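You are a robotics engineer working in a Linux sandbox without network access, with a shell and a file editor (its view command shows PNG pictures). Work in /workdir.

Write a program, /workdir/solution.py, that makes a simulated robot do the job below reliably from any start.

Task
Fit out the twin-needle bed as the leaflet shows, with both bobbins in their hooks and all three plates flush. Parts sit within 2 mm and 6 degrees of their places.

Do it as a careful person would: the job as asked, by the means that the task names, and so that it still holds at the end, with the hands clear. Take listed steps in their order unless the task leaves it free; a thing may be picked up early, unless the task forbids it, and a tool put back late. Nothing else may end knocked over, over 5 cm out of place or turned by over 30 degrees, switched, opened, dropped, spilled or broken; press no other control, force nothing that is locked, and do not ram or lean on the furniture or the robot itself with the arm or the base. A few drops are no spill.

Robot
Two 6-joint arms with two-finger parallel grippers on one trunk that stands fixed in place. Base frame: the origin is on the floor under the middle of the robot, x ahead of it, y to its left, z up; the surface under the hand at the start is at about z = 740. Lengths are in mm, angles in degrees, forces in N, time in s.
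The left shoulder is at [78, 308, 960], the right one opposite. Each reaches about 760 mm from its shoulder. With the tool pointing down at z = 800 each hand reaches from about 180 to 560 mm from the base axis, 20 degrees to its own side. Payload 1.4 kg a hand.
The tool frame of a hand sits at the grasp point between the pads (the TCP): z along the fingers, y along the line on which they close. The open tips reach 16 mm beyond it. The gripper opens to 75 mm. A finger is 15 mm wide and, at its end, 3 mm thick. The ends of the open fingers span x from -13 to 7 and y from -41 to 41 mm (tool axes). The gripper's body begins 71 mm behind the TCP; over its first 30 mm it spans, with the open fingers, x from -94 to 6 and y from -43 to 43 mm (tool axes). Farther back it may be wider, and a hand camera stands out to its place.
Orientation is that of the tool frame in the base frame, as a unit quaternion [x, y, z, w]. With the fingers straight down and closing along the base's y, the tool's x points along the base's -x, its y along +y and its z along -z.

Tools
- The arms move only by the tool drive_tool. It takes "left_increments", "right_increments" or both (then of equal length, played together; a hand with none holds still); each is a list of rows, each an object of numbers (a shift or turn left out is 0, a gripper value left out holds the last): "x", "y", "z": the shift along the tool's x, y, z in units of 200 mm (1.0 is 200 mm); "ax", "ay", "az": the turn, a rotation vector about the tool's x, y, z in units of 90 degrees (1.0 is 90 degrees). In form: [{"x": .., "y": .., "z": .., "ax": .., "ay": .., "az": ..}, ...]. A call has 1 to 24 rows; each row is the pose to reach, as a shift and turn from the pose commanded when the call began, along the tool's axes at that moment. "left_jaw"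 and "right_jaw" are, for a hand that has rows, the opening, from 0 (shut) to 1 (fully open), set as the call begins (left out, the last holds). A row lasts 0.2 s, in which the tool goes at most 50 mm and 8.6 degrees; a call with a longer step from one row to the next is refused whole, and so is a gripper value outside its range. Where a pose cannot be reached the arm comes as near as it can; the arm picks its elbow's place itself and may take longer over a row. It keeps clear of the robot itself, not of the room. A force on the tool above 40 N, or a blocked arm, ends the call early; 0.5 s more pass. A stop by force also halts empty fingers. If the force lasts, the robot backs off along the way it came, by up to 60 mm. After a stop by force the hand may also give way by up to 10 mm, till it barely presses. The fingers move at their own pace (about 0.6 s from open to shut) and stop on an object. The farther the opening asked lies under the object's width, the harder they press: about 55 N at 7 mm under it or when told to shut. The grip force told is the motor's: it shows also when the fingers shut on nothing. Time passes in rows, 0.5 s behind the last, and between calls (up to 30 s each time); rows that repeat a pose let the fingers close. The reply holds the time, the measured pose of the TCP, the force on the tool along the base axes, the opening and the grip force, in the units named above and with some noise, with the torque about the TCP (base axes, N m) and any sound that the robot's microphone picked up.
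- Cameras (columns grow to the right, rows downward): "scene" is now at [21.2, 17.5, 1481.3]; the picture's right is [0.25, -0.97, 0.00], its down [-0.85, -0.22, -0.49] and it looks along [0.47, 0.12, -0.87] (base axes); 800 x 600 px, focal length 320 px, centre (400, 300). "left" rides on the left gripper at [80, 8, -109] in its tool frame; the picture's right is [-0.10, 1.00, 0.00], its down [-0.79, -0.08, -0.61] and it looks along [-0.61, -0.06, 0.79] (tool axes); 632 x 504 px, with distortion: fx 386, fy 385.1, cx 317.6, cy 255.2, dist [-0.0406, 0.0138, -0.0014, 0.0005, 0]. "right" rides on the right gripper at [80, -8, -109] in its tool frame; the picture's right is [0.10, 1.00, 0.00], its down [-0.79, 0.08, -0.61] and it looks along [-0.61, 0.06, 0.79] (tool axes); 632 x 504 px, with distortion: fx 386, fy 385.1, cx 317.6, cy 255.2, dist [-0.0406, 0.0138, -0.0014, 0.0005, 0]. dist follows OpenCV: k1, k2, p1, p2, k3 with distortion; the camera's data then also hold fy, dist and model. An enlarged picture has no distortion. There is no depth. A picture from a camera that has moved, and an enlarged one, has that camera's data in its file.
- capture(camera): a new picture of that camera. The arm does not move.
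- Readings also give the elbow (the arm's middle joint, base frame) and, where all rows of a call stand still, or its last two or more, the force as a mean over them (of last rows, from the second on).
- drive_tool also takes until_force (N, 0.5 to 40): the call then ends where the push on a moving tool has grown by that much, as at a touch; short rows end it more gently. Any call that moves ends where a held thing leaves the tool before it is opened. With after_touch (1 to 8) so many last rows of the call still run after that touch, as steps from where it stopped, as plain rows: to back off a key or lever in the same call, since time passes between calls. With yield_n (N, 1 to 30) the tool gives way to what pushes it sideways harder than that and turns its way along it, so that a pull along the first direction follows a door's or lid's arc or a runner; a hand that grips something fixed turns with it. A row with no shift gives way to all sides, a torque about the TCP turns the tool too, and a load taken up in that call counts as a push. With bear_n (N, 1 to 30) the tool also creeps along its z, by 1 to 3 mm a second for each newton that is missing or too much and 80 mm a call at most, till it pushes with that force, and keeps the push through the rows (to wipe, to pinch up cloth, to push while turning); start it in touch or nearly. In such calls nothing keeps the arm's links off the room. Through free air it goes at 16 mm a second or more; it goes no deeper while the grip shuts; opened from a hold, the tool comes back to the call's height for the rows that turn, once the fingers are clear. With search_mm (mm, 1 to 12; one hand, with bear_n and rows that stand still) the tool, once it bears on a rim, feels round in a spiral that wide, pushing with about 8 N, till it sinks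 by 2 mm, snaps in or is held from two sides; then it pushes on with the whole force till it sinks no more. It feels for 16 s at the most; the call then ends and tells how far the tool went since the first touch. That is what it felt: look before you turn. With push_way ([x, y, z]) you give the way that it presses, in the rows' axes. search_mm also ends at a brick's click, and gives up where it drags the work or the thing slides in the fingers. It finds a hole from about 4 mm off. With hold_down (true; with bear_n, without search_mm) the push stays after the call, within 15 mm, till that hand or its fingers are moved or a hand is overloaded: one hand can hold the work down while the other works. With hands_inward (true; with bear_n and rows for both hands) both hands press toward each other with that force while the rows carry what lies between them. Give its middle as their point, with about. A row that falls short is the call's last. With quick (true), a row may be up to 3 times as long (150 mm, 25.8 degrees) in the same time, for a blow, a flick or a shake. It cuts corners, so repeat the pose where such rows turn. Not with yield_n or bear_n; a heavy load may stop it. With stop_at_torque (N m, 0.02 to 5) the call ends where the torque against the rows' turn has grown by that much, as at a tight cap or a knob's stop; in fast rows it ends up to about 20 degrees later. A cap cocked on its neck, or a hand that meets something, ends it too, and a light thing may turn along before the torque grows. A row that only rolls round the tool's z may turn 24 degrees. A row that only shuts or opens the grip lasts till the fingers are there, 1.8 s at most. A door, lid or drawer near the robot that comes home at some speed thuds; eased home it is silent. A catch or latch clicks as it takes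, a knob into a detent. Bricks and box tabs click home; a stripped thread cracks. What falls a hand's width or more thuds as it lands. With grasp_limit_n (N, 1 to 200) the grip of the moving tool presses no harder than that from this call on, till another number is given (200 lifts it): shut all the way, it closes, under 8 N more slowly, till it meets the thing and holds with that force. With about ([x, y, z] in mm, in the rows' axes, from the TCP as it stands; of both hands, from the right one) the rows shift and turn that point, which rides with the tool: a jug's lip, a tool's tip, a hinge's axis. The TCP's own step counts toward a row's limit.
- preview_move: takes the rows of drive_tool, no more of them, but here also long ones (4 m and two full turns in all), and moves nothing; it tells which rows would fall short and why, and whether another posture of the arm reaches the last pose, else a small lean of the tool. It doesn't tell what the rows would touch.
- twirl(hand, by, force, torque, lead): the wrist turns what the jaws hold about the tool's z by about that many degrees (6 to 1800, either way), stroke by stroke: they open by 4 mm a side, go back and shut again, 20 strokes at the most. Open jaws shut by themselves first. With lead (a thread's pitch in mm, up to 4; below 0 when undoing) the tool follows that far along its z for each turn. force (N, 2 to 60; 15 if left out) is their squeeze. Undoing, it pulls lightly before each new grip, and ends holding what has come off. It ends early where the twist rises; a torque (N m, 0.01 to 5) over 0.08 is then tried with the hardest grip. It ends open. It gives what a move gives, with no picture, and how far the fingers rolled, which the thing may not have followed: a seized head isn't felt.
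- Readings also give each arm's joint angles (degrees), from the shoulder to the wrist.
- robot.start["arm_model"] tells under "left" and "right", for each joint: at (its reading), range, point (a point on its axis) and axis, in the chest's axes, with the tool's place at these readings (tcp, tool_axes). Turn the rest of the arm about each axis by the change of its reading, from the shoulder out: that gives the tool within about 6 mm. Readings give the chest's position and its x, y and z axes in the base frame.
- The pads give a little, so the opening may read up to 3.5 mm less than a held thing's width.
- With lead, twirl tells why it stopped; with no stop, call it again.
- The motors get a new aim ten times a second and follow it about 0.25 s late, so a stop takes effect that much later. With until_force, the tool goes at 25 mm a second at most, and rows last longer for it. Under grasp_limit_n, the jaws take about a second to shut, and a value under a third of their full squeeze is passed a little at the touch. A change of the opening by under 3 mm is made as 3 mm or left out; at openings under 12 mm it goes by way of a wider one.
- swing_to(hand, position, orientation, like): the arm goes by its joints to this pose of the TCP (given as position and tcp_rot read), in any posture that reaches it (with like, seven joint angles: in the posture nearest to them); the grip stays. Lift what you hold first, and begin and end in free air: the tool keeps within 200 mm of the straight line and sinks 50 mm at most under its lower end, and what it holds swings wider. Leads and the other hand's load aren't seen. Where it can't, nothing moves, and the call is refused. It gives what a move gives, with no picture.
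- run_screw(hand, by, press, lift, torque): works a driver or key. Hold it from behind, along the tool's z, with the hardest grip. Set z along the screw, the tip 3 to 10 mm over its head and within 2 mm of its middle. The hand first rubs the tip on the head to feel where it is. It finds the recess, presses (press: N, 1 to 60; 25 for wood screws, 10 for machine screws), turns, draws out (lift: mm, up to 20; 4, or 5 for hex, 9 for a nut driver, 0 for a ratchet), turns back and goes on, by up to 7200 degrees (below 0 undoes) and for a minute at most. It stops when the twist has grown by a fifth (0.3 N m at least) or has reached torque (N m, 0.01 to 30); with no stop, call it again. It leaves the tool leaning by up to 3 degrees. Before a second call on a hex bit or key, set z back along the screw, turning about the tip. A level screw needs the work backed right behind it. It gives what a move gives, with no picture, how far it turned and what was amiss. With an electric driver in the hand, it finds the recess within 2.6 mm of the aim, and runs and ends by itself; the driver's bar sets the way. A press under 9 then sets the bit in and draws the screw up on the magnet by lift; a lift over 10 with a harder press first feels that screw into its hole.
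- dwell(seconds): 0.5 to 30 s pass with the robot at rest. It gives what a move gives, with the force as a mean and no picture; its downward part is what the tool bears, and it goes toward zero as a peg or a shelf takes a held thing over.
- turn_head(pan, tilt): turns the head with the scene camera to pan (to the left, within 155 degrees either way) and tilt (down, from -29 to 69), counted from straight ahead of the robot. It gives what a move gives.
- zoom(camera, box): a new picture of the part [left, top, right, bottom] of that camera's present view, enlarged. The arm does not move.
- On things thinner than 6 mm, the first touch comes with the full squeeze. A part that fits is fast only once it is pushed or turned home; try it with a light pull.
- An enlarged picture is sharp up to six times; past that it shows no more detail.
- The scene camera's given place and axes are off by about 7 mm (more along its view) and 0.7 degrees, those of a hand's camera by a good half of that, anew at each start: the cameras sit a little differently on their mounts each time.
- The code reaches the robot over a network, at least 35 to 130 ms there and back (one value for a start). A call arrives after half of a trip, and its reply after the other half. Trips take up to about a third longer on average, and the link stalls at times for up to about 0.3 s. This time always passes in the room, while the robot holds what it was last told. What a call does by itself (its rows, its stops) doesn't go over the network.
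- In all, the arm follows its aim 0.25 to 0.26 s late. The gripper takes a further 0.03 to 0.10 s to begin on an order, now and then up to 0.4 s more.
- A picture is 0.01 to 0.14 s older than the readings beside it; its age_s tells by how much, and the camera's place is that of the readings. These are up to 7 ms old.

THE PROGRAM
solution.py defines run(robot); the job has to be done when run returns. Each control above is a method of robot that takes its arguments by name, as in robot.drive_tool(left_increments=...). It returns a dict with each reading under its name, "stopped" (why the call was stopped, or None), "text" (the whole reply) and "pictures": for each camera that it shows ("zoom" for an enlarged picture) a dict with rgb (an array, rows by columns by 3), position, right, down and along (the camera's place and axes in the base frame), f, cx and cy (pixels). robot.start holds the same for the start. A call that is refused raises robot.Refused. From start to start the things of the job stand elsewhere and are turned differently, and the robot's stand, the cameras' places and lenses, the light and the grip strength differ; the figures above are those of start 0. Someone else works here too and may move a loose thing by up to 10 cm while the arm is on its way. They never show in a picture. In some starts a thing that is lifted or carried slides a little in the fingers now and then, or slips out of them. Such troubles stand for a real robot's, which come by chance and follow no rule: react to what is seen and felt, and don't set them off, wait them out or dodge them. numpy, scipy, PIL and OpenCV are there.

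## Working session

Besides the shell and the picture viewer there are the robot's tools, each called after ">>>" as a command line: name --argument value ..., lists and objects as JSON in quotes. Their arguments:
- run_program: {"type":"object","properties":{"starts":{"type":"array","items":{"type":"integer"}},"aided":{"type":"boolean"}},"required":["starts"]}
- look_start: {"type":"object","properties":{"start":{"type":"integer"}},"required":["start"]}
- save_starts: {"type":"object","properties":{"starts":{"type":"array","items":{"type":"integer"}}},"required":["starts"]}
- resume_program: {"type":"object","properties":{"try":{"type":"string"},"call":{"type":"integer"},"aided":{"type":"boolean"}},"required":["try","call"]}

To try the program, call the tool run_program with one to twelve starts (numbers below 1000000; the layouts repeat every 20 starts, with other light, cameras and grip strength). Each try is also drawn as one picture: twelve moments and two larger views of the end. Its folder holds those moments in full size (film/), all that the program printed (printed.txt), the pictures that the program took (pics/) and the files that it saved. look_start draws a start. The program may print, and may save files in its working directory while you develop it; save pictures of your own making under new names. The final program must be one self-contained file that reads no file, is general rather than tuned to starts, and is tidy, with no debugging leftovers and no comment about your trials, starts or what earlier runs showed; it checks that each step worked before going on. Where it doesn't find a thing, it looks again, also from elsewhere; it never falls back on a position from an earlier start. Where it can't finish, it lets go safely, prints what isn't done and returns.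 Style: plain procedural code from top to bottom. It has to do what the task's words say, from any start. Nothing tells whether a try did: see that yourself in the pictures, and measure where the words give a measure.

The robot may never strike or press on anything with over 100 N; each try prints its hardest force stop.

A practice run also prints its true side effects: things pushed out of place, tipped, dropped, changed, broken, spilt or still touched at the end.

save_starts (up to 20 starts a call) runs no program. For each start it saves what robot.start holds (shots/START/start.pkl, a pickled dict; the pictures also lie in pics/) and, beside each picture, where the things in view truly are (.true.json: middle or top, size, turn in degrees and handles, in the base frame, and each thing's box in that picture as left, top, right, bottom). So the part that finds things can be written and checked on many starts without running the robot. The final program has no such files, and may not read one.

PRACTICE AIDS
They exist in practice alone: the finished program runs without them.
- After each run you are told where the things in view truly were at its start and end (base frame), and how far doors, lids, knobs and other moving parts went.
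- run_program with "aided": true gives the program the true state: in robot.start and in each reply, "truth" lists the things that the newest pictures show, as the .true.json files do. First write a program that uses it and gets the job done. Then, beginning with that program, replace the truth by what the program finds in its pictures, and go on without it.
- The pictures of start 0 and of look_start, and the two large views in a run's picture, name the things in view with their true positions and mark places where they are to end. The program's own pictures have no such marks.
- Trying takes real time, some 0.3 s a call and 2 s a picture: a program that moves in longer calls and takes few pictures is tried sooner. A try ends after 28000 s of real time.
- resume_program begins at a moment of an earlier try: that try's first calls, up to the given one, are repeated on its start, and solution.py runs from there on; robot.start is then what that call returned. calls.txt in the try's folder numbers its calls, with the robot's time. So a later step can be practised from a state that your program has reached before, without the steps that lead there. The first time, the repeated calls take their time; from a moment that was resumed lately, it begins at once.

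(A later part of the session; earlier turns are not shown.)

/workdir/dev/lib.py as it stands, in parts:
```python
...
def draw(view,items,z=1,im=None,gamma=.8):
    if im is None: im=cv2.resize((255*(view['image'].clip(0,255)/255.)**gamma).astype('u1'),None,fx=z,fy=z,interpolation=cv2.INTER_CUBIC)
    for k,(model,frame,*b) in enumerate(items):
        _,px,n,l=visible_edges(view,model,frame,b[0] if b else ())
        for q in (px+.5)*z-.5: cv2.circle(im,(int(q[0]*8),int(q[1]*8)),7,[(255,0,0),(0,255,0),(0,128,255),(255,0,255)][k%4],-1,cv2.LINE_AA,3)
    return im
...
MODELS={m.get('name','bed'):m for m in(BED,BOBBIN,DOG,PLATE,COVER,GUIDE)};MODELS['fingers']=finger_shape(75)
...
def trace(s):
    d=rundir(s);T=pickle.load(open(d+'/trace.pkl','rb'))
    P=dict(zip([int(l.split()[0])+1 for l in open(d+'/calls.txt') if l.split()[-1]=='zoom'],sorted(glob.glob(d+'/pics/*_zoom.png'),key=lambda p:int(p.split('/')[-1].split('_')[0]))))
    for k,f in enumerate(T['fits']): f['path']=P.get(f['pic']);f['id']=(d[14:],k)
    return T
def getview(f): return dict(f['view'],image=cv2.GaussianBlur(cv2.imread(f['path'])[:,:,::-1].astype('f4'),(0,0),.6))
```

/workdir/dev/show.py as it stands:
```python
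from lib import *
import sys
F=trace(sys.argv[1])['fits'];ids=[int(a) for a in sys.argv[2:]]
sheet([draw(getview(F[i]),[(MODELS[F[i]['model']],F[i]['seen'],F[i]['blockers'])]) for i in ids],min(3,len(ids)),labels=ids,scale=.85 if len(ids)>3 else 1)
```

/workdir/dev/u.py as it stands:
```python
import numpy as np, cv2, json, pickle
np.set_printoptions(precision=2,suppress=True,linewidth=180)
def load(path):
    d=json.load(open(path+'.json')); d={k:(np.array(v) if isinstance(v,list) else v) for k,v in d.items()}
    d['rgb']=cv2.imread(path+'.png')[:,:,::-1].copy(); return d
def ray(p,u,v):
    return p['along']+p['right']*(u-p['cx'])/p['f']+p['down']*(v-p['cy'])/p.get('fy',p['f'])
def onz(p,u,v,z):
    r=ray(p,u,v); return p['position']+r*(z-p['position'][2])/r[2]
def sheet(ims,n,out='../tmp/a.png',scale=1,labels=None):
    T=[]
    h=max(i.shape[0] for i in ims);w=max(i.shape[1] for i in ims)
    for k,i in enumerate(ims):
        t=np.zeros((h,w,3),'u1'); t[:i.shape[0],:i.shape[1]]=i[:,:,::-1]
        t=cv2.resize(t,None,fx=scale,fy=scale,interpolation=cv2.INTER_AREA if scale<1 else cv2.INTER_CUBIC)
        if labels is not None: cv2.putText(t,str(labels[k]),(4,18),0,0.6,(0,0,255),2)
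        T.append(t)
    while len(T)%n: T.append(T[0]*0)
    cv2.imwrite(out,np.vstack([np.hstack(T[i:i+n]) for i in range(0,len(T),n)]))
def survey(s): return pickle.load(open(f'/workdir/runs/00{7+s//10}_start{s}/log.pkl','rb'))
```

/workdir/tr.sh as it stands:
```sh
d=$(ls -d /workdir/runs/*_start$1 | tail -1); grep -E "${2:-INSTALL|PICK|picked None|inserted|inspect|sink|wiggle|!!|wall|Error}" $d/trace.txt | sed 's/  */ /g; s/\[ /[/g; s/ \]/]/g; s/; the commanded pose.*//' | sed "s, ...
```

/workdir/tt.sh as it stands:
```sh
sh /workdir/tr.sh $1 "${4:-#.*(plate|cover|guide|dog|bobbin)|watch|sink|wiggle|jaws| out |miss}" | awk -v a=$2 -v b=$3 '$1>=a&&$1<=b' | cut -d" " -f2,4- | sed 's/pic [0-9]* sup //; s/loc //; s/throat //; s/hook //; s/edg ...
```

View /workdir/runs/014_start38/film.png

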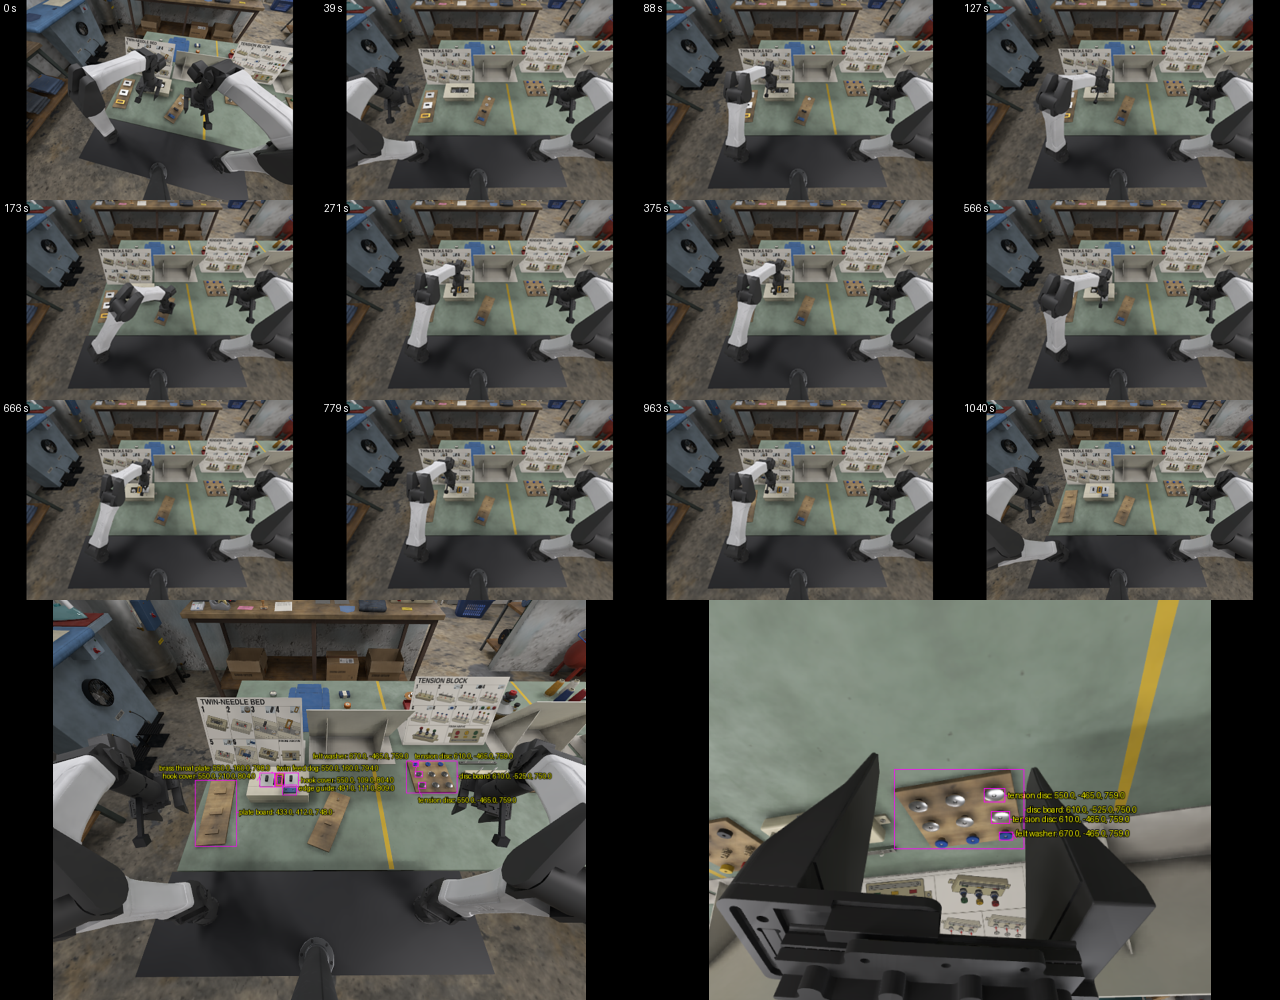

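```bash
cd /workdir && sh tt.sh 38 160 260 "watch|sink|wiggle|jaws| out |inspect" ; echo; sh tt.sh 38 340 520 "watch|sink|wiggle|jaws| out |inspect"
```

```text
160 sink 4 -> [-2.93 -1.07 -4.7 -0.37 0.96 0.06]
161 jaws 0 33.0
167 watch [-1.12 -0.02 20.86 1.6 0.32 -0.24]
178 watch [-0.86 -0.56 6.06 1.82 1.91 0.2]
188 watch [-0.19 -0.09 8.85 2.06 2.33 -0.1]
198 watch [-0.57 0.05 7.45 1.84 2.27 0.08]
208 watch [-0.63 -0.17 7.45 1.75 2.22 0.03]
218 watch [-0.57 0.02 7.46 1.82 2.21 0.05]
228 watch [-0.57 0.08 7.47 1.85 2.2 -0.05]
229 sink 8.5 -> [-0.88 0.57 -4.6 0.24 0.59 0.04]
231 watch [-1.93 0.53 2.95 2.27 3.02 -0.1]
231 out 3.73
233 wiggle [1.6 -0.6 -2.] -> [2.13 -0.71 -1.4 -0.11 -0.11 -0.01]
235 watch [0.35 -0.15 1.45 2.05 0.9 0.08]
235 out 2.88
237 wiggle [2.6 -1. -2.5] -> [0.29 -0.08 -0.9 0.1 0.11 0.09]
239 watch [0.49 -0.2 0.93 2.15 0.01 0.]
239 out 2.00
241 wiggle [3.6 -1.4 -3.] -> [-0.24 0.07 0.2 0.11 0.34 0.02]
243 watch [0.5 -0.19 0.97 2.23 0.04 0.]
243 out 2.09
244 sink -6 -> [0.09 0.28 3.1 0. -0.23 0.1]
254 watch [-0.73 0.65 6.72 2.32 1.95 0.17]

345 watch [-0.11 0.17 7.28 -0.25 2.42 0.11]
355 watch [-0.13 0.03 7.29 -0.18 2.42 0.04]
365 watch [-0.13 0.16 7.29 -0.15 2.48 -0.13]
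375 watch [-0.04 0.08 7.37 -0.17 2.48 -0.07]
376 sink 8.4 -> [-1.32 0.58 -5.3 0.22 0.69 0.19]
378 watch [-1.54 0.48 2.49 0.14 3.18 -0.1]
378 out 2.71
380 wiggle [1.6 -0.6 -2.] -> [1.65 -0.32 -0.1 -0. -0.35 -0.07]
382 watch [0.03 -0.18 2.19 0.14 2.92 -0.08]
382 out 4.03
384 wiggle [2.6 -1. -2.5] -> [0.22 0.09 -1.6 0.22 0.46 0.28]
386 watch [0.24 -0.25 0.87 0.45 0.22 -0.05]
386 out 1.41
387 jaws 48 48.1
390 inspect [1.06 -0.23 -0.39 0.13 0.02 -0.]
390 out 1.08
406 jaws 0 11.5
413 watch [-2.89 -1.01 16.62 2.24 0.89 0.47]
424 watch [0.04 -0.76 9.45 1.06 1.83 0.01]
431 watch [0.28 -0.3 8.21 1.25 1.93 0.19]
432 sink 9.2 -> [-1.5 0.6 -7. 0.33 0.72 0.09]
434 watch [-1.5 0.38 1.74 1.12 2.94 0.02]
434 out 2.71
436 wiggle [1.6 -0.6 -2.] -> [3.04 -0.74 -0.9 0.02 -0.35 -0.14]
438 watch [1.71 -0.15 1.02 0.67 2.6 -0.07]
438 out 4.43
440 wiggle [2.6 -1. -2.5] -> [-0. -0. 0.1 0.13 0.36 -0.02]
442 watch [1.67 -0.12 1.07 0.51 2.6 -0.05]
442 out 4.39
444 wiggle [3.6 -1.4 -3.] -> [-0. -0. 0. 0.11 0.23 0.03]
446 watch [1.62 -0.11 1.24 0.69 2.87 -0.05]
446 out 4.78
447 sink -6 -> [1.3 -0.52 8.2 -0.13 -0.36 -0.04]
457 watch [0. 0.11 7.17 1.02 3.2 0.02]
466 watch [-0.36 0.22 7.2 0.98 2.85 0.02]
467 sink 8.2 -> [-1.71 0.37 -6. 0.09 0.58 0.09]
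469 watch [-2.06 0.57 1.43 0.87 3.39 -0.13]
469 out 2.74
471 wiggle [1.6 -0.6 -2.] -> [3.76 -0.79 -0.1 0. -0.58 -0.04]
473 watch [1.68 -0.1 1.26 0.5 2.96 -0.04]
473 out 4.81
475 wiggle [2.6 -1. -2.5] -> [0.05 -0.02 0. 0.24 0.57 -0.01]
477 watch [1.62 -0.1 1.44 0.51 3.12 -0.04]
477 out 5.06
479 wiggle [3.6 -1.4 -3.] -> [0.19 -0.07 0.1 -0. 0.13 0.03]
481 watch [1.61 -0.1 1.45 0.67 3.19 -0.06]
481 out 5.19
482 sink -6 -> [0.93 -0.37 8.3 -0.33 -0.81 -0.11]
492 watch [-0.11 0.05 7.02 0.96 3.31 -0.02]
497 watch [0.17 -0.28 8.57 0.69 2.44 0.12]
498 sink 9.6 -> [-1.66 0.66 -7.1 0.37 0.82 -0.09]
500 watch [-1.81 0.5 1.45 0.65 3.16 -0.01]
500 out 2.45
502 wiggle [1.6 -0.6 -2.] -> [3.45 -0.98 -0.3 -0.01 -0.46 0.11]
504 watch [1.68 -0.12 1.17 0.49 2.8 -0.05]
504 out 4.62
506 wiggle [2.6 -1. -2.5] -> [-0.6 -0.07 -1.9 0.09 0.34 -0.]
508 watch [1.49 -0.21 -0.37 1.01 0.25 -0.12]
508 out 1.62
509 jaws 32 32.5
512 inspect [2.81 -0.14 -1.56 0.11 -1.04 0.13]
512 out 0.92
```

```bash
cd /workdir && sh tt.sh 20 520 700 "watch|sink|wiggle|jaws| out |inspect"; sh tr.sh 20 "inspect"; sh tr.sh 24 "inspect"; sh tr.sh 32 "inspect"
```

```text
524 watch [-6.02 0.79 15.12 2.21 -0.39 0.03]
535 watch [0.23 -0.88 6.99 1.84 2.13 0.09]
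545 watch [-0.83 0.01 7.08 2. 2.35 0.13]
555 watch [-0.72 -0.21 7.16 2.01 2.33 -0.1]
565 watch [-0.4 -0.44 8.26 1.92 2.23 0.07]
575 watch [-0.39 -0.35 8.26 1.95 2.22 0.02]
585 watch [-0.4 -0.34 8.26 1.95 2.22 0.03]
586 sink 9.3 -> [-1.22 0.97 -6.2 0.37 0.58 0.09]
588 watch [-1.96 0.61 2.12 2.03 2.63 -0.22]
588 out 3.35
590 wiggle [1.6 -0.7 -2.] -> [2.51 -1.3 -0.5 -0.39 -0.47 0.]
592 watch [0.94 -0.38 1.56 1.33 3.08 -0.1]
592 out 4.70
594 wiggle [2.6 -1.1 -2.5] -> [1.79 -0.22 -0.7 0.14 -0.47 -0.07]
596 watch [3. -0.15 0.65 1.31 2.31 -0.08]
596 out 4.04
597 sink -6 -> [0.82 -0.46 6.4 -0.23 -0.47 -0.02]
601 watch [-0.27 0.09 7.95 1.17 2.87 0.17]
602 sink 8.9 -> [-0.82 0.77 -5.3 0.25 0.33 0.05]
604 watch [-1.53 0.72 3.18 1.36 3.22 0.03]
604 out 4.73
606 wiggle [1.6 -0.7 -2.] -> [2.31 -1.08 -2. -0.09 -0.44 -0.15]
608 watch [1.19 -0.39 1.13 0.85 3.26 -0.09]
608 out 4.30
610 wiggle [2.6 -1.1 -2.5] -> [1.61 -0.11 -0.9 0. -0.47 -0.1]
612 watch [3.04 -0.17 0.51 0.91 2.48 -0.06]
612 out 3.80
613 sink -6 -> [0.8 -0.5 6.9 -0.26 -0.36 0.02]
623 watch [0.29 -0.6 8.21 0.53 2.64 0.04]
624 sink 9.2 -> [-2.34 1.23 -6.9 0.37 0.69 -0.01]
626 watch [-2.22 0.51 1.08 0.84 3.56 -0.03]
626 out 2.87
628 wiggle [1.6 -0.7 -2.] -> [1.93 -1.34 -0.5 -0.26 -0.33 -0.02]
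630 watch [0.12 -0.19 0.69 0.38 3.34 -0.07]
630 out 2.97
632 wiggle [2.6 -1.1 -2.5] -> [2.74 -0.72 -0.9 -0.12 -0.72 -0.06]
634 watch [3.18 -0.23 0.3 0.26 2.71 -0.02]
634 out 3.40
635 sink -6 -> [1.52 -0.46 9.5 -0.37 -0.69 0.03]
645 watch [-0.24 -0.24 7.37 0.16 3.38 0.07]
655 watch [-0.06 0.23 7.4 0.42 3.33 0.04]
665 watch [-0.16 -0.11 7.75 0.42 3.35 -0.12]
675 watch [-0.17 -0.09 7.74 0.52 3.36 -0.08]
685 watch [-0.18 -0.12 7.74 0.56 3.35 -0.02]
695 watch [-0.18 -0.09 7.74 0.63 3.33 -0.03]
696 sink 8.7 -> [-1.32 0.77 -6.7 0.37 0.58 0.06]
698 watch [-1.99 0.6 1.1 0.66 3.76 -0.29]
698 out 2.85
700 wiggle [1.6 -0.7 -2.] -> [2.04 -0.83 -0.6 -0.26 -0.47 0.05]
 70 102 inspect [0.18 0.13 0.42 0.01 -0.03 -0.]
 151 235 inspect [0.03 -0.09 0.37 -0.04 0.02 0.]
 194 293 inspect [-0.26 0.47 0.57 0.47 -0.26 0.45]
 502 688 inspect [0.95 -0.32 -0.29 0.07 -0.18 0.09]
 81 139 inspect [0.09 -0.2 0.32 -0.08 0.07 -0.]
 117 192 inspect [0.1 0.61 0.36 0.11 -0.05 -0.]
 187 302 inspect [1.02 0.46 -0.71 -0.07 -0.49 0.35]
 465 677 inspect [1.15 -0.29 -0.49 0.06 -0.32 0.01]
 576 821 inspect [-2.28 0.44 2.59 -0.75 1.31 -0.68]
 1423 1872 inspect [2.08 -0.04 -0.98 -0.25 -0.19 0.05]
 1526 2010 inspect [-0.45 0.3 1.02 1.6 0.5 0.09]
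 2064 2674 inspect [-1.13 0.26 1.37 0.91 -0.71 0.2]
 2108 2736 inspect [-0.15 0.29 0.01 0.2 1.24 0.41]
 159 225 inspect [0.3 0.01 0.35 0.04 -0.08 0.]
 223 310 inspect [0.41 -0.03 0.27 -0.01 -0.08 -0.]
 304 462 inspect [-1.7 0.22 1.31 -0.3 0.69 -0.2]
 675 944 inspect [0.98 -0.32 -0.84 -0.12 -0.09 -0.02]
 795 1121 inspect [0.86 -0.69 0.12 -0.18 0.06 0.11]
 2186 2844 inspect [-0.73 0.15 0.91 1.42 0.38 0.03]
 2279 2955 inspect [1.92 -0.32 -0.62 -0.31 -0.07 0.02]
```

```bash
cd /workdir && sh tt.sh 32 2279 2420 "#.*(guide)|watch|sink|wiggle|jaws| out |inspect|travel|PICK|picked" | head -70; sh tt.sh 32 2300 2325 "pulse"; python - <<'E'
import json,glob
for f in glob.glob('/workdir/shots/12/pics/*scene*.true.json'):
    d=json.load(open(f))
    for t in (d if isinstance(d,list) else d.get('things',d)): 
        s=json.dumps(t)
        if any(k in s for k in ('cover','plate','guide','dog','bobbin','bed')): print(s[:230])
E
```

```text
2279 inspect [1.92 -0.32 -0.62 -0.31 -0.07 0.02]
2279 out 0.71
2280 travel left [310. 430. 960.] off [0.17 -1.17 0.32 0.34 -0.85 0.27] w 32.3
2288 travel right [458.86 -315.12 809.59] off [-2.94 -5.2 -6.93 0.03 0.7 -1.17] w 75.0
2289 #672 guide 0.67 [1.89 -8.2 -5.19 -0.08 -0.28 0.61]
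2289 PICK guide right cost 21 lean 26 w 53 [465. -322. 744.] 105 [555. -52. 800.] 90 tilt 0 0
2290 travel right [460.76 -323.36 781.4] off [-0.36 0.71 -3.39 0.09 0.01 -0.03] w 75.0
2291 #673 guide 0.61 [-0.26 2.28 -0.4 -0.16 0.48 0.46]
2292 travel right [460.51 -321.12 766.01] off [3.4 -1.74 -2.75 0.18 -0.48 -0.38] w 75.0
2301 #674 guide 0.61 [-0.32 -1.85 -0.07 0.22 -0.05 -0.26]
2310 #675 guide 0.62 [0.19 0.38 -0.01 -0.18 0.02 0.01]
2311 jaws 0 52.3
2312 #676 guide 0.61 [0.44 -1.35 0.19 0. -0. -0.04]
2313 travel right [461.73 -323.25 776.05] off [2.2 -0.07 -0.5 -0.02 -0.73 -0.] w 52.3
2313 picked [-0.63 1.03 -0.05 0.19 0.56 -0.01]
2315 travel right [551.6 -51.8 838.07] off [1.95 -2.71 -0.72 -0.13 -0.42 -0.28] w 52.3
2316 #677 guide 0.59 [-0.68 0.02 0.37 -0.27 -0. -0.39]
2317 watch [3.63 -5.93 18.36 -0.72 -0.37 -1.32]
2318 travel right [552.28 -51.93 832.7] off [1.43 -4.42 -2.86 -0.27 0.1 -0.4] w 52.3
2327 #680 guide 0.55 [-0.17 -0.02 0.14 -0.16 -0.09 -0.23]
2328 watch [0.12 2.43 7.93 1.97 -1.35 -0.01]
2337 #682 guide 0.54 [-0.14 -0.01 0.1 0.02 0.05 -0.02]
2338 watch [-0.38 -0.51 8.53 2.23 -2.95 0.03]
2347 #684 guide 0.57 [-0.2 -0. 0.1 0.12 0.02 0.07]
2348 watch [-0.6 -0.38 11.79 2.59 -3.06 0.69]
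2357 #686 guide 0.54 [-0.21 -0.04 0.1 -0.06 -0.05 -0.1]
2358 watch [-0. 0.06 6.02 2.75 -3.15 -0.14]
2367 #688 guide 0.54 [-0.18 0. 0.14 0.15 0.08 0.1]
2368 watch [0.92 0.22 9.86 2.89 -3.16 0.12]
2377 #690 guide 0.52 [-0.14 -0.01 0.09 -0. -0.08 -0.03]
2378 watch [0.36 0.26 7.67 3.2 -3.57 -0.05]
2379 sink 8.7 -> [-0.5 -0.3 -5.7 -0.11 0.22 -0.02]
2380 #692 guide 0.52 [-0.07 -0.02 0.04 -0.06 0.01 -0.09]
2381 watch [-0.6 -0.03 2.84 3.06 -3.43 -0.29]
2381 out 4.95
2382 sink -6 -> [0.1 -0.1 2.7 0.22 -0.36 0.04]
2391 #694 guide 0.55 [1.92 0.21 -1.17 0.06 -0. 0.04]
2392 watch [-1.89 -0.79 7.13 2.02 -1.94 0.55]
2401 #696 guide 0.54 [1.93 0.23 -1.15 0.04 -0. -0.]
2402 watch [-1.77 -0.78 7.16 2.13 -1.98 0.21]
2411 #698 guide 0.55 [1.93 0.24 -1.14 0.06 -0. -0.01]
2412 watch [-1.73 -0.72 5.34 2.63 -2.2 0.32]
2300 pulse [0. 0.33 0. 0.74 0.94 0.] [0. -0.1 0. 0.2 0.9 -0.1]
2302 pulse [0. 0.34 0. 0.72 -0.52 0.] [0. 0.4 0. 0.2 -0.3 0.]
2303 pulse [0. 0. 0. 0.45 -0.22 0.13] [0. 0. 0. 0. -0.1 0.]
2304 pulse [0. 0. 0. 0.4 -0.16 0.26] [-0.01 0. 0. 0. -0.1 0.2]
2305 pulse [0. 0. 0. 0.41 0. 0.] [-0.04 0. 0. 0. 0.1 0.]
2306 pulse [0. 0. 0. 0.47 0. -0.08] [-0.02 0. 0. 0.1 0. -0.1]
2307 pulse [0. 0. 0. 0.37 0. 0.] [0. 0. 0. 0. 0. 0.1]
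2308 pulse [0. 0. 0. 0.37 0. 0.] [0. 0. 0. 0. 0. 0.]
2309 pulse [0. 0. 0. 0.33 0. 0.] [0. 0. 0. 0. 0. 0.]
2319 pulse [0. 0. 0. -0.39 1.37 0.18] [0. -0.1 0.1 -1.3 1.2 0.1]
2320 pulse [0. 0. 0. 0.77 0.22 -0.16] [0. 0. -0.1 0.6 0. -0.2]
2321 pulse [0. 0. 0. 0.21 0.18 0.25] [0. 0. 0.7 -0.4 0. 0.1]
2322 pulse [0. -0.27 0. 0. 0.1 0.48] [0. -1.1 1.4 -0.5 0.1 0.4]
2323 pulse [0. 0.14 0. -0.91 0. -0.08] [-0.02 0.1 1. -2.4 -0.1 -0.2]
2324 pulse [0. -0.29 0. 0.56 0.27 -0.18] [0. -0.8 1. -0.2 0.3 -0.3]
2325 pulse [0. 0. 0. -0.22 0. 0.] [0. 0. 0.4 -1.1 -0.1 0.1]
{"name": "topstitch bobbin", "centre": [570.0, -271.0, 762.0], "size": [26.0, 26.0, 11.0], "yaw": -76.0, "tilt": 0, "foot_top_z": [757.0, 768.0], "box": [552, 300, 564, 310]}
{"name": "hook cover", "centre": [482.0, 223.0, 765.0], "size": [56.0, 70.0, 16.0], "yaw": 2.0, "tilt": 0, "foot_top_z": [757.0, 773.0], "box": [347, 287, 378, 309]}
{"name": "topstitch bobbin", "centre": [629.0, -257.0, 762.0], "size": [26.0, 26.0, 11.0], "yaw": -76.0, "tilt": 0, "foot_top_z": [757.0, 768.0], "box": [546, 281, 557, 291]}
{"name": "hook cover", "centre": [581.0, 227.0, 765.0], "size": [56.0, 70.0, 16.0], "yaw": 2.0, "tilt": 0, "foot_top_z": [757.0, 773.0], "box": [357, 259, 386, 278]}
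{"name": "twin feed dog", "centre": [512.0, -286.0, 762.0], "size": [14.0, 40.0, 10.0], "yaw": 14.0, "tilt": 0, "foot_top_z": [757.0, 766.0], "box": [555, 322, 574, 329]}
{"name": "brass throat plate", "centre": [392.0, 220.0, 759.0], "size": [34.0, 70.0, 4.0], "yaw": 2.0, "tilt": 0, "foot_top_z": [757.0, 761.0], "box": [338, 319, 369, 336]}
{"name": "edge guide", "centre": [449.0, -301.0, 758.0], "size": [53.0, 36.0, 18.0], "yaw": -76.0, "tilt": 0, "foot_top_z": [749.0, 767.0], "box": [557, 342, 583, 359]}
{"name": "plate board", "centre": [492.0, 223.0, 748.0], "size": [110.0, 300.0, 17.0], "yaw": -88.0, "tilt": 0, "foot_top_z": [740.0, 757.0], "box": [328, 252, 395, 352]}
{"name": "bobbin board", "centre": [536.0, -280.0, 750.0], "size": [90.0, 260.0, 20.0], "yaw": -76.0, "tilt": 0, "foot_top_z": [740.0, 760.0], "box": [529, 279, 593, 369]}
```

```bash
cd /workdir/dev && python - <<'E'
from lib import *
np.set_printoptions(precision=2,suppress=True,linewidth=200)
for s in (32,20,24,38):
    T=trace(s);M=T['moves']
    bad=[(i,h,q,st,d) for i,(h,q,st,d,fr) in enumerate(M) if (abs(d[st==0])>0.45).any()]
    print(s,len(M),len(bad))
    for b in bad[:4]+bad[4::max(1,len(bad)//5)]: print('  ',*b)
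S=pickle.load(open('/workdir/shots/12/start.pkl','rb'))
for j in S['arm_model']['right']['joints'] if 'joints' in S['arm_model']['right'] else S['arm_model']['right'].items(): print(j)
E
sed -n 2320,2326p ../runs/014_start32/calls.txt
```

```text
32 3929 985
   30 left [-27.28  59.3   43.94  44.36  15.4  -22.9 ] [ 0.   -0.2   0.   -0.38  0.    0.51] [ 0.  -0.1  0.9 -0.9 -0.1  0.5]
   39 left [-27.28  58.9   44.84  43.26  14.7  -20.  ] [ 0.   -0.12  0.   -0.4   0.    0.29] [ 0.  -1.4  0.9 -1.7  0.   0.4]
   40 left [-27.28  57.5   45.74  41.56  14.7  -19.6 ] [0.   0.89 0.   0.31 0.   0.  ] [0.  0.  0.6 0.2 0.  0. ]
   79 right [ 29.93  59.4   41.04  44.86 -16.6   23.1 ] [ 0.    0.62  0.    0.    0.   -0.73] [ 0.   0.   0.5  0.   0.  -0.8]
   117 left [-33.43  61.    40.64  41.56  21.9  -26.6 ] [ 0.    0.48  0.    0.14 -0.23  0.14] [ 0.   0.   0.7  0.2 -0.3  0. ]
   1296 right [ 31.17  48.    59.44  41.86 -12.1   26.  ] [ 0.   -0.34  0.    0.    0.    0.24] [ 0.  -0.5  0.7 -0.7  0.   0.5]
   1961 right [ 32.21  45.9   64.94  33.96 -15.7   26.4 ] [0.   0.11 0.   0.77 0.22 0.43] [-0.02 -0.4   0.8  -0.9   0.1   0.2 ]
   2613 right [ 30.94  48.4   59.74  41.36 -12.5   26.1 ] [ 0.    0.08  0.   -2.24 -0.94  0.  ] [ 0.03 -0.3   0.7  -0.7  -0.1   0.  ]
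   3190 right [ 31.45  45.6   65.94  34.76 -13.3   26.4 ] [ 0.    0.73 -1.73  0.   -0.72 -0.15] [ 0.   0.1 -0.4  0.5  0.  -0.1]
20 657 16
   138 left [-22.06  62.1   34.54  70.26   9.   -22.1 ] [ 0.   -0.22  0.   -0.28  0.    0.  ] [ 0.  -0.6  0.5 -0.6  0.   0. ]
   552 left [-32.92  41.    91.64  30.86 -31.3   50.8 ] [0.   1.76 0.   0.53 0.76 0.41] [ 0.   0.2 -0.5  0.6  0.   0.3]
   562 left [-34.33  41.9   89.74  30.66 -29.2   47.2 ] [0.   1.77 0.   0.   0.27 0.95] [ 0.   0.1 -0.4  0.5 -0.1  0.4]
   569 left [-34.33  42.2   89.04  31.56 -29.4   47.8 ] [ 0.    2.08  0.   -1.7   0.   -0.43] [ 0.   0.4 -0.2 -1.8 -0.9 -0.9]
   584 left [-34.7   44.1   85.84  31.76 -30.2   46.7 ] [0.   1.66 0.   0.41 0.75 0.  ] [ 0.   0.2 -0.5  0.6  0.   0. ]
   600 left [-36.06  46.7   80.44  33.96 -29.    44.6 ] [0.   1.64 0.   0.49 0.43 0.12] [ 0.   0.2 -0.5  0.7  0.   0.1]
   603 left [-36.41  47.8   78.74  33.76 -28.8   44.  ] [0.   1.49 0.   0.89 0.47 0.52] [ 0.   0.2 -0.6  0.6  0.   0.2]
   619 left [-36.41  48.6   76.74  35.46 -28.4   44.4 ] [ 0.    0.    1.42  0.    1.93 -0.41] [ 0.  -0.3  0.6 -0.7  0.2 -0.4]
24 1109 40
   64 left [-22.36  58.4   40.54  65.56   7.6  -21.5 ] [ 0.   -0.17  0.   -0.15  0.08  0.  ] [ 0.  -0.7  0.5 -0.7  0.   0. ]
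   99 left [-22.86  55.7   44.24  61.36   9.7  -21.2 ] [0.   0.09 0.   0.   0.   0.  ] [0.  0.1 0.6 0.  0.  0. ]
   146 left [-29.37  52.3   51.94  50.36  15.1  -26.  ] [ 0.   -0.21  0.   -0.18  0.08 -0.08] [ 0.  -0.4  0.5 -0.4  0.1 -0.1]
   174 left [-29.37  52.5   52.04  50.86  15.2  -26.1 ] [ 0.   -0.42  0.   -0.75  0.    0.  ] [ 0.  -0.5  0.5 -0.7 -0.1  0. ]
   180 left [-29.37  52.    52.34  50.16  15.1  -26.1 ] [ 0.   -0.1   0.   -0.38  0.    0.  ] [ 0.  -0.4  0.7 -0.3  0.   0. ]
   407 left [-29.4   52.7   51.14  49.96  15.5  -26.  ] [ 0.   -0.13  0.    0.88 -0.31  0.  ] [ 0.  -0.4  0.5  1.  -0.4  0. ]
   532 left [-29.31  51.9   53.44  49.46  15.4  -26.  ] [ 0.   -0.49  0.   -0.71  0.    0.  ] [ 0.  -0.6  0.6 -0.6  0.   0. ]
   758 left [-17.02  48.9   58.04  51.16   6.8  -15.9 ] [ 0.    0.37  0.    0.    0.13 -0.18] [ 0.   0.   0.5  0.   0.3 -0.1]
   1014 left [-16.66  50.8   53.34  57.16   6.   -15.7 ] [ 0.   -0.3   0.   -0.48  0.08  0.  ] [ 0.  -0.4  0.6 -0.7  0.1  0. ]
38 282 2
   176 left [-21.73  54.2   46.14  60.46   5.5  -21.2 ] [ 0.   -0.13  0.    0.    0.1  -0.12] [ 0.  -0.1 -0.5  0.2  0.2 -0.3]
   256 left [ -9.55  52.4   49.04  63.66   0.1  -10.1 ] [ 0.   -0.16  0.   -0.22  0.    0.  ] [ 0.   0.  -1.2  0.   0.   0. ]
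('at', [3.14, -3.36, 0.0, 107.6, 75.01, 89.37, 2.87])
('range', [[-148.0, 173.0], [-88.0, 118.0], [0.0, 0.0], [2.0, 175.0], [-88.0, 88.0], [2.0, 178.0], [-118.0, 118.0]])
('point', [[60.0, -300.0, -40.9], [80.0, -298.9, 0.0], [80.0, -298.9, 0.0], [64.5, -299.7, 263.5], [316.4, -285.9, 261.4], [356.8, -283.7, 188.0], [317.8, -285.5, 152.1]])
('axis', [[0.0, 0.0, 1.0], [-0.0547, 0.9985, 0.0], [0.0, 0.0, 0.0], [-0.0547, 0.9985, 0.0], [-0.0547, 0.9985, 0.0], [-0.9984, -0.0547, -0.013], [0.0124, 0.0117, -0.9999]])
('slides', [False, False, False, False, False, False, False])
('tcp', [275.4, -284.2, 20.6])
('tool_axes', [[-0.9999, -0.0047, -0.0125], [-0.0048, 0.9999, 0.0116], [0.0124, 0.0117, -0.9999]])
2320 3015.3 s drive_tool
2321 3016.8 s drive_tool
2322 3018.2 s drive_tool
2323 3019.6 s drive_tool
2324 3021.0 s drive_tool
2325 3022.4 s drive_tool
2326 3023.8 s drive_tool
```

```bash
cd /workdir/dev && python - <<'E'
from lib import *
np.set_printoptions(precision=2,suppress=True,linewidth=200)
for s in (32,20,24,38):
    T=trace(s);M=T['moves']
    for hand in ('left','right'):
        I=[i for i,m in enumerate(M) if m[0]==hand]
        if not I: continue
        print(s,hand,len(I))
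        pick=I[:260:20]+I[300::800] if (s,hand)==(32,'right') else I[10::max(1,len(I)//5)]
        for i in pick:
            h,q,st,d,fr=M[i];print('  ',i,q.round(),'mean',fr.mean(0),'off',(fr[1]-fr[0])/2)
E
grep -v -E "drive_tool$|zoom$|capture$" ../runs/014_start32/calls.txt | head -20;  grep -v -E "drive_tool$|zoom$|capture$" ../runs/014_start20/calls.txt | head -20
```

```text
32 left 1081
   15 [-27.  59.  43.  45.  15. -23.] mean [0.52 1.94 1.05 1.4  1.09 0.91] off [ 0.    0.07  0.   -0.05 -0.01 -0.06]
   264 [-33.  75.  11.  65.  22. -26.] mean [0.56 3.01 1.35 1.62 1.23 0.96] off [ 0.04  0.19 -0.2  -0.21  0.17  0.01]
   529 [-28.  59.  41.  49.  18. -23.] mean [0.56 2.6  1.36 1.33 1.07 1.05] off [ 0.04 -0.57 -0.21 -0.3   0.16 -0.05]
   745 [-28.  61.  37.  51.  18. -22.] mean [0.56 2.77 1.31 1.38 1.17 0.99] off [ 0.04 -0.4  -0.26 -0.49  0.09  0.02]
   961 [-28.  59.  41.  49.  18. -22.] mean [0.56 2.75 1.31 1.3  1.25 1.1 ] off [ 0.04  0.31 -0.26  0.16  0.12 -0.09]
32 right 2848
   0 [  4.  58.  50.  56.  -0. -10.] mean [0.52 2.15 1.05 1.35 1.08 0.82] off [0. 0. 0. 0. 0. 0.]
   81 [ 30.  60.  42.  44. -17.  22.] mean [0.52 2.46 1.05 1.27 1.11 0.8 ] off [ 0.    0.17  0.    0.17  0.05 -0.  ]
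   288 [ 30.  64.  30.  56. -15.  24.] mean [0.52 2.28 1.05 1.36 1.12 0.81] off [ 0.    0.06  0.    0.14 -0.06 -0.06]
   308 [ 29.  76.   5.  70. -16.  23.] mean [0.52 2.13 1.02 1.58 1.25 0.86] off [ 0.   -0.55  0.08 -0.35 -0.37 -0.37]
   328 [ 29.  77.   3.  72. -15.  23.] mean [0.52 2.04 1.19 1.46 1.25 0.86] off [ 0.   -0.75  0.   -0.37 -0.37 -0.37]
   1181 [ -1.  28. 110.  14.   5. -16.] mean [0.56 1.79 1.27 1.84 1.14 0.77] off [ 0.04 -0.25 -0.08  0.18 -0.48 -0.03]
   1201 [ 32.  48.  59.  42. -14.  26.] mean [0.56 1.76 1.28 1.42 1.26 0.76] off [ 0.04 -0.06 -0.09  0.61 -0.36  0.04]
   1221 [ 32.  48.  59.  42. -13.  26.] mean [0.56 2.22 1.33 1.39 1.15 0.75] off [ 0.04  0.34 -0.14  0.58 -0.15  0.  ]
   1241 [ 32.  49.  57.  44. -13.  26.] mean [0.56 2.55 1.38 1.55 1.3  0.74] off [ 0.04  0.28 -0.19  0.43 -0.32  0.08]
   1261 [ 31.  50.  57.  44. -13.  26.] mean [0.56 2.74 1.38 1.89 1.3  0.75] off [ 0.04  0.26 -0.19  0.13 -0.32  0.08]
   1281 [ 31.  48.  60.  41. -13.  26.] mean [0.56 2.66 1.38 1.62 1.52 0.86] off [ 0.04  0.5  -0.19  0.41 -0.09  0.15]
   1301 [ 31.  48.  60.  41. -12.  26.] mean [0.56 2.4  1.38 1.54 1.46 0.7 ] off [ 0.04  0.57 -0.19  0.48 -0.16  0.06]
   1321 [ 31.  48.  59.  42. -12.  26.] mean [0.56 2.54 1.38 1.5  1.4  0.79] off [ 0.04  0.35 -0.19  0.44 -0.13  0.07]
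   1381 [ 31.  50.  57.  43. -12.  26.] mean [0.56 2.43 1.38 1.4  1.44 0.83] off [ 0.04  0.55 -0.19  0.59 -0.18  0.05]
   2181 [ 31.  46.  65.  36. -13.  26.] mean [0.65 2.35 1.38 1.42 1.26 0.85] off [ 0.13  0.76 -0.19  0.61 -0.36  0.29]
   2981 [ 32.  48.  61.  39. -16.  27.] mean [0.65 2.26 1.38 1.67 1.32 0.97] off [ 0.13  0.97 -0.19  0.35 -0.3   0.26]
   3781 [ 31.  44.  67.  36. -12.  26.] mean [0.65 2.26 1.38 1.42 1.27 0.85] off [ 0.13  0.97 -0.19  0.61 -0.2   0.35]
20 left 622
   13 [-53.  33. 107.  15.  -1.  -4.] mean [0.52 2.25 1.05 1.39 1.12 0.8 ] off [ 0.    0.06  0.    0.12 -0.04  0.01]
   137 [-22.  62.  35.  70.   9. -22.] mean [0.52 2.28 1.13 1.21 1.22 0.75] off [-0.   -0.52 -0.08 -0.13  0.14 -0.06]
   261 [-28.  57.  43.  59.  12. -27.] mean [0.52 2.34 1.06 1.23 1.24 0.89] off [-0.   -0.41 -0.15 -0.18  0.03 -0.13]
   385 [-28.  60.  37.  64.  13. -27.] mean [0.52 2.42 1.1  1.43 1.25 0.8 ] off [-0.   -0.66 -0.12 -0.6   0.04 -0.08]
   509 [-28.  58.  42.  59.  14. -27.] mean [0.65 2.56 1.39 1.41 1.32 0.78] off [ 0.13 -0.67  0.06 -0.6   0.04  0.06]
20 right 35
   632 [ 29.  42.  88.  35.  31. -58.] mean [0.52 2.34 1.05 1.5  1.4  1.05] off [ 0.    0.19  0.   -0.15 -0.22 -0.18]
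   639 [ 29.  42.  88.  34.  32. -58.] mean [0.52 2.43 1.05 1.67 1.4  1.05] off [ 0.    0.28  0.   -0.32 -0.22 -0.18]
   646 [ 29.  43.  88.  33.  33. -58.] mean [0.52 2.51 1.05 1.69 1.4  1.05] off [ 0.    0.36  0.   -0.34 -0.22 -0.18]
   653 [ 29.  43.  88.  32.  32. -57.] mean [0.65 2.61 1.05 1.69 1.4  1.05] off [ 0.13  0.46  0.   -0.34 -0.22 -0.18]
24 left 1093
   26 [-11.   6. 138.  24. -18.  55.] mean [0.52 2.19 1.05 1.41 1.06 0.85] off [ 0.   -0.02  0.    0.02  0.05  0.01]
   244 [-29.  53.  50.  53.  15. -26.] mean [0.64 2.56 1.31 1.86 1.09 0.83] off [-0.12  0.07 -0.26  0.1   0.07  0.09]
   462 [-29.  53.  51.  51.  15. -26.] mean [0.64 2.74 1.31 1.84 1.07 0.9 ] off [-0.12  0.18 -0.26  0.19  0.43  0.02]
   680 [-29.  53.  51.  50.  15. -26.] mean [0.63 2.57 1.31 1.8  1.13 1.  ] off [-0.15  0.08 -0.26  0.23  0.49  0.06]
   898 [-17.  50.  55.  56.   6. -16.] mean [0.63 2.6  1.31 1.58 1.21 0.99] off [-0.15  0.11 -0.26  0.44  0.4   0.18]
24 right 16
   13 [15. 50. 71. 23. -1. -0.] mean [0.52 2.35 1.05 1.35 1.1  0.9 ] off [ 0.   -0.04  0.    0.06  0.01 -0.02]
   16 [ 24.  46.  71.  49. -12.  45.] mean [0.52 2.37 1.05 1.44 1.1  0.96] off [ 0.   -0.04  0.    0.04  0.01 -0.09]
38 left 282
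   10 [-21.  45.  70.  34.   1.  -7.] mean [0.52 2.21 1.05 1.27 1.09 0.73] off [ 0.    0.12  0.    0.09 -0.01  0.03]
   66 [-17.  54.  48.  62.   5. -16.] mean [0.52 2.3  1.05 1.24 1.13 0.77] off [ 0.   -0.2   0.   -0.12 -0.17  0.14]
   122 [-16.  61.  35.  73.   5. -16.] mean [0.58 2.39 1.09 1.26 0.98 0.75] off [ 0.06 -0.2  -0.04 -0.1  -0.1   0.03]
   178 [-22.  56.  43.  63.   6. -22.] mean [0.56 2.59 1.22 1.37 1.13 0.73] off [ 0.04 -0.63 -0.07 -0.24 -0.08  0.07]
   234 [ -9.  53.  49.  64.  -0. -10.] mean [0.56 2.37 1.23 1.3  1.06 0.71] off [ 0.04 -0.72 -0.05 -0.28 -0.08  0.06]
1 0.8 s swing_to
2 1.6 s swing_to
3 2.9 s turn_head
280 429.8 s swing_to
1 0.8 s swing_to
2 1.6 s swing_to
3 2.9 s turn_head
1308 1708.3 s swing_to
```

```bash
cd /workdir && sh tt.sh 32 255 284 "." | grep -v "miss\|anchor" | cut -c1-150; grep -n "STOPPED" runs/014_start32/trace.txt | cut -c1-400
```

```text
255 pulse [0. 0.19 0. -0.1 0. 0.] [0. 0.4 0. -0.4 0. -0.1]
256 pulse [0. -0.15 0. 0.3 0. 0.09] [0. -0.1 0. 0.2 0. 0.2]
257 pulse [0. -0.12 0. 0. 0. 0.] [0. -0.1 0. 0. 0. 0.]
258 #75 feed dog 0.70 [0.27 0.61 0.04 0.13 -0.38 0.21]
259 jaws 0 39.4
260 #76 feed dog 0.64 [0.16 -0.49 -0.04 -0.86 -0.14 -0.88]
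261 travel right [527.74 -305.54 781.05] off [0.2 -0.27 -1.7 -0.04 0.34 0.] w 39.4
261 picked [-0.01 0.13 0.19 0.79 -0.66 -0.59]
263 travel right [369.35 18.99 800.17] off [-0.08 -0.39 -2.61 -0.64 0.16 0.16] w 39.4
264 travel right [369.28 18.6 769.55] off [-0.2 -0.4 -2.2 -0.28 0.39 -0.03] w 39.4
265 sink 9 -> [-3.46 -3.65 -11.6 -1.17 1.01 0.1]
266 sink 9 -> [-0.56 -0.64 -1.8 -0.09 0.22 -0.04]
267 jaws 60 60.3
268 travel right [365.14 14.02 776.45] off [0.12 -0. 0.2 -0.11 -0.03 -0.07] w 60.3
269 travel right [310. -430. 960.] off [1.62 -0.34 -1.65 -0.04 0.88 -0.17] w 60.3
271 travel left [359.7 19.5 798.45] off [1.74 1.95 -2.38 -0.05 0.54 1.05] w 75.0
272 #77 feed dog 0.63 [0.46 -5.17 -0.86 -0.07 0.05 0.25]
272 #78 feed dog 0.64 [0.41 -5.11 -0.8 -0.05 0.03 0.25]
272 #79 feed dog 0.50 [-1.41 -0.22 6.07 13.66 18.38 -0.44]
272 #80 feed dog 0.63 [0.41 -5.1 -1.8 -0.06 0.01 0.24]
272 #81 feed dog 0.46 [-1.82 1.35 2.7 4.82 9.01 -0.12]
272 examined left ([365.0, 9.0, 739.0], -45, 0)
272 PICK feed dog left cost 78 lean 38 w 14 [365. 9. 739.] -45 [614. -2. 789.] 0 tilt 0 0
273 travel left [360.09 14.36 774.65] off [0.94 2.04 -2.06 0.11 0.27 0.22] w 36.0
274 #82 feed dog 0.58 [0.51 0.22 -0.06 -0.27 0.02 -0.09]
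275 travel left [360.62 14.59 759.59] off [-1.3 2.35 -2.07 0.42 0.35 0.3] w 36.0
276 pulse [0. 0.26 0. -0.91 -0.3 0.18] [0. 0.3 0. -0.7 -0.1 0.]
277 pulse [0. 0. 0. -0.31 -0.2 0.23] [0. 0. 0. 0. 0. 0.]
278 pulse [0. -0.15 0. 0. -0.26 0.29] [0. -2. 0.1 -0.1 -0.5 0.3]
279 !! STOPPED drive_tool stopped in row 4 (left hand): the force on the tool passed its limit at 40 N (the readings are from after the stop)
280 pulse [0. 1.84 0. 0. 0.24 0.] [0. 2.1 -0.1 0. 0.3 0.]
281 #83 feed dog 0.51 [-0.3 -0.41 -0.73 0.03 0.21 0.01]
282 jaws 0 13.0
283 #84 feed dog 0.50 [0.09 0.55 -0.04 -0.54 -0.1 -0.67]
284 travel left [359.82 15.09 767.99] off [0.35 -0.34 1. -0.2 -0.19 0.03] w 13.0
284 picked [0.92 -0.17 1.04 -0.46 -0.52 -0.56]
376: 279   429 !! STOPPED drive_tool stopped in row 4 (left hand): the force on the tool passed its limit at 40 N (the readings are from after the stop); the commanded pose is now the measured one
```

```bash
cd /workdir && for s in 24 32; do grep -B1 " inspect" runs/014_start$s/trace.txt | grep "cover"; done | sed 's/  */ /g'
```

```text
 576 821 #187 loc hook cover pic 577 sup 0.66 [-2.28 0.44 2.59 -0.75 1.31 -0.68]
1423 1872 #416 loc hook cover pic 1424 sup 0.71 [ 2.08 -0.04 -0.98 -0.25 -0.19 0.05]
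1526 2010 #445 loc hook cover pic 1527 sup 0.65 [-0.45 0.3 1.02 1.6 0.5 0.09]
2064 2674 #585 loc hook cover pic 2065 sup 0.63 [-1.13 0.26 1.37 0.91 -0.71 0.2 ]
 795 1121 #250 loc hook cover pic 796 sup 0.76 [ 0.86 -0.69 0.12 -0.18 0.06 0.11]
2186 2844 #640 loc hook cover pic 2187 sup 0.68 [-0.73 0.15 0.91 1.42 0.38 0.03]
2279 2955 #671 loc hook cover pic 2280 sup 0.79 [ 1.92 -0.32 -0.62 -0.31 -0.07 0.02]
```

```bash
cd /workdir/dev && python show.py 24 416 445 585
```

```text
(no output)
```

View /workdir/tmp/a.png

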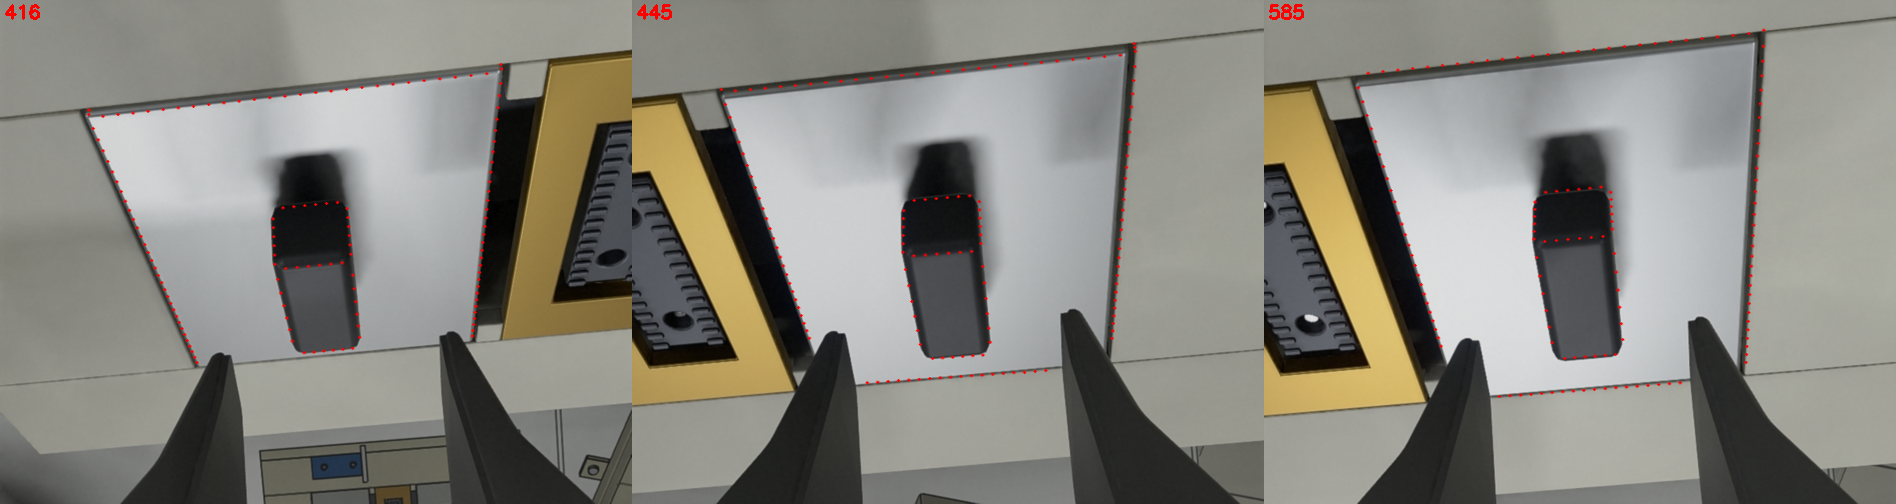

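```bash
cd /workdir/dev && cat mk.py t21.py; python show.py 24 187; cp ../tmp/a.png ../tmp/b.png; python - <<'E'
from lib import *
ims=[]
for s,calls in ((38,(441,390)),(20,(595,502)),(24,(577,)),(32,(675,))):
    F=trace(s)['fits']
    for c in calls:
        f=min((f for f in F if f['model'] in('hook cover','throat plate')),key=lambda f:abs(f['pic']-c-.6))
        ims.append(draw(getview(f),[(MODELS[f['model']],f['seen'],f['blockers'])]))
sheet(ims,3)
E
```

```text
from lib import *
def plate(p,a=0):
    L,W,l,w,H=p['L'],p['W'],p['l'],p['w'],p['H']
    edges, solids = [box_edges([-L, -W, 0], [L, W, H], p['r'])], []
    for s in (1, -1):
        for height, face in ((H, Z), (0, -Z)):
            edges += [straight([-l, s * w, height], [l, s * w, height], face, -s * Y,rounding=p['q']),
                      straight([s * l, -w, height], [s * l, w, height], face, -s * X,rounding=p['q'])]
        solids += [box([.3-L, s * (w+.2), 0.2], [L-.3, s * (W-.3), H-.2]), box([s * (l+.2), .3-W, 0.2], [s * (L-.3), W-.3, H-.2])]
    return shape(edges, solids)
def cover(p,a=0):
    sheet, handle = ([-p['L'], -p['W'], 0], [p['L'], p['W'], p['H']], p['r']), ([-p['l'], -p['w'], p['b']], [p['l'], p['w'], p['T']], p['q'])
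    return shape([box_edges(*sheet,count=24), box_edges(*handle, count=8)], [block(*sheet), block(*handle)])
def guide(p,a=0):
    body, fence = ([-p['L'], -p['W'], 0], [p['M'], p['W'], p['H']], p['r']), ([p['m'], -p['w'], 0], [p['l'], p['w'], p['T']], p['q'])
    holes = [circle([s * p['d'], 0, p['H']], p['h'], hole=True, count=16) for s in (1, -1)]
    return shape([box_edges(*body,count=12), box_edges(*fence,count=10)] + holes, [block(*body), block(*fence)])
def bobbin(p,a=0):
    R,H=p['R'],p['H']
    edges = [circle([0, 0, H], R, count=64), circle([0, 0, H], p['h'], hole=True, count=16),
             circle([0, 0, H-p['t']], R, -Z, count=32), circle([0, 0, 0], R, -Z, count=48)]
    return shape(edges, [cylinder(0, 0, 12.4, 0, H), cylinder(0, 0, R, H-p['t'], H)])
from mk import *
for name,mk,p,fixed,runs in [('throat plate',plate,dict(L=35.,W=17.,H=4.,l=23.,w=8.8,r=.3,q=.1),'L',(0,18)),
   ('hook cover',cover,dict(L=35.,W=28.,H=4.,l=13.8,w=5.9,r=.3,q=2.,b=4.,T=16.),'L',(18,)),
   ('edge guide',guide,dict(L=26.,W=11.,H=9.,M=22.3,m=22.3,l=26.7,w=18.,T=18.,r=.5,q=.5,d=14.,h=3.),'d',(0,18)),
   ('bobbin',bobbin,dict(R=13.,H=11.,h=3.1,t=1.),'R',('011_start18','011_start4'))]:
  F=[f for s in runs for f in trace(s)['fits'] if f['model']==name and f['support']>(.44 if name!='bobbin' else .6) and (name!='hook cover' or f['id'][1]>43)]
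  fr=bundle(mk,p,[k for k in p if k!=fixed],[[(getview(f),0,f['blockers'])] for f in F],[f['seen'] for f in F],[f['seen'] for f in F],np.array([5,5,5,2,2,2]),rounds=(5,4,3,2,2,2),stiff=3)
  for f,g in zip(F,fr):
    if f['by']=='inspect': print('  ',f['id'],difference(g,f['expected']))
  print('  dist',np.array([length(g[:3,3]-f['view']['pose'][:3,3]) for f,g in zip(F,fr) if f['by']=='see_held']))
```

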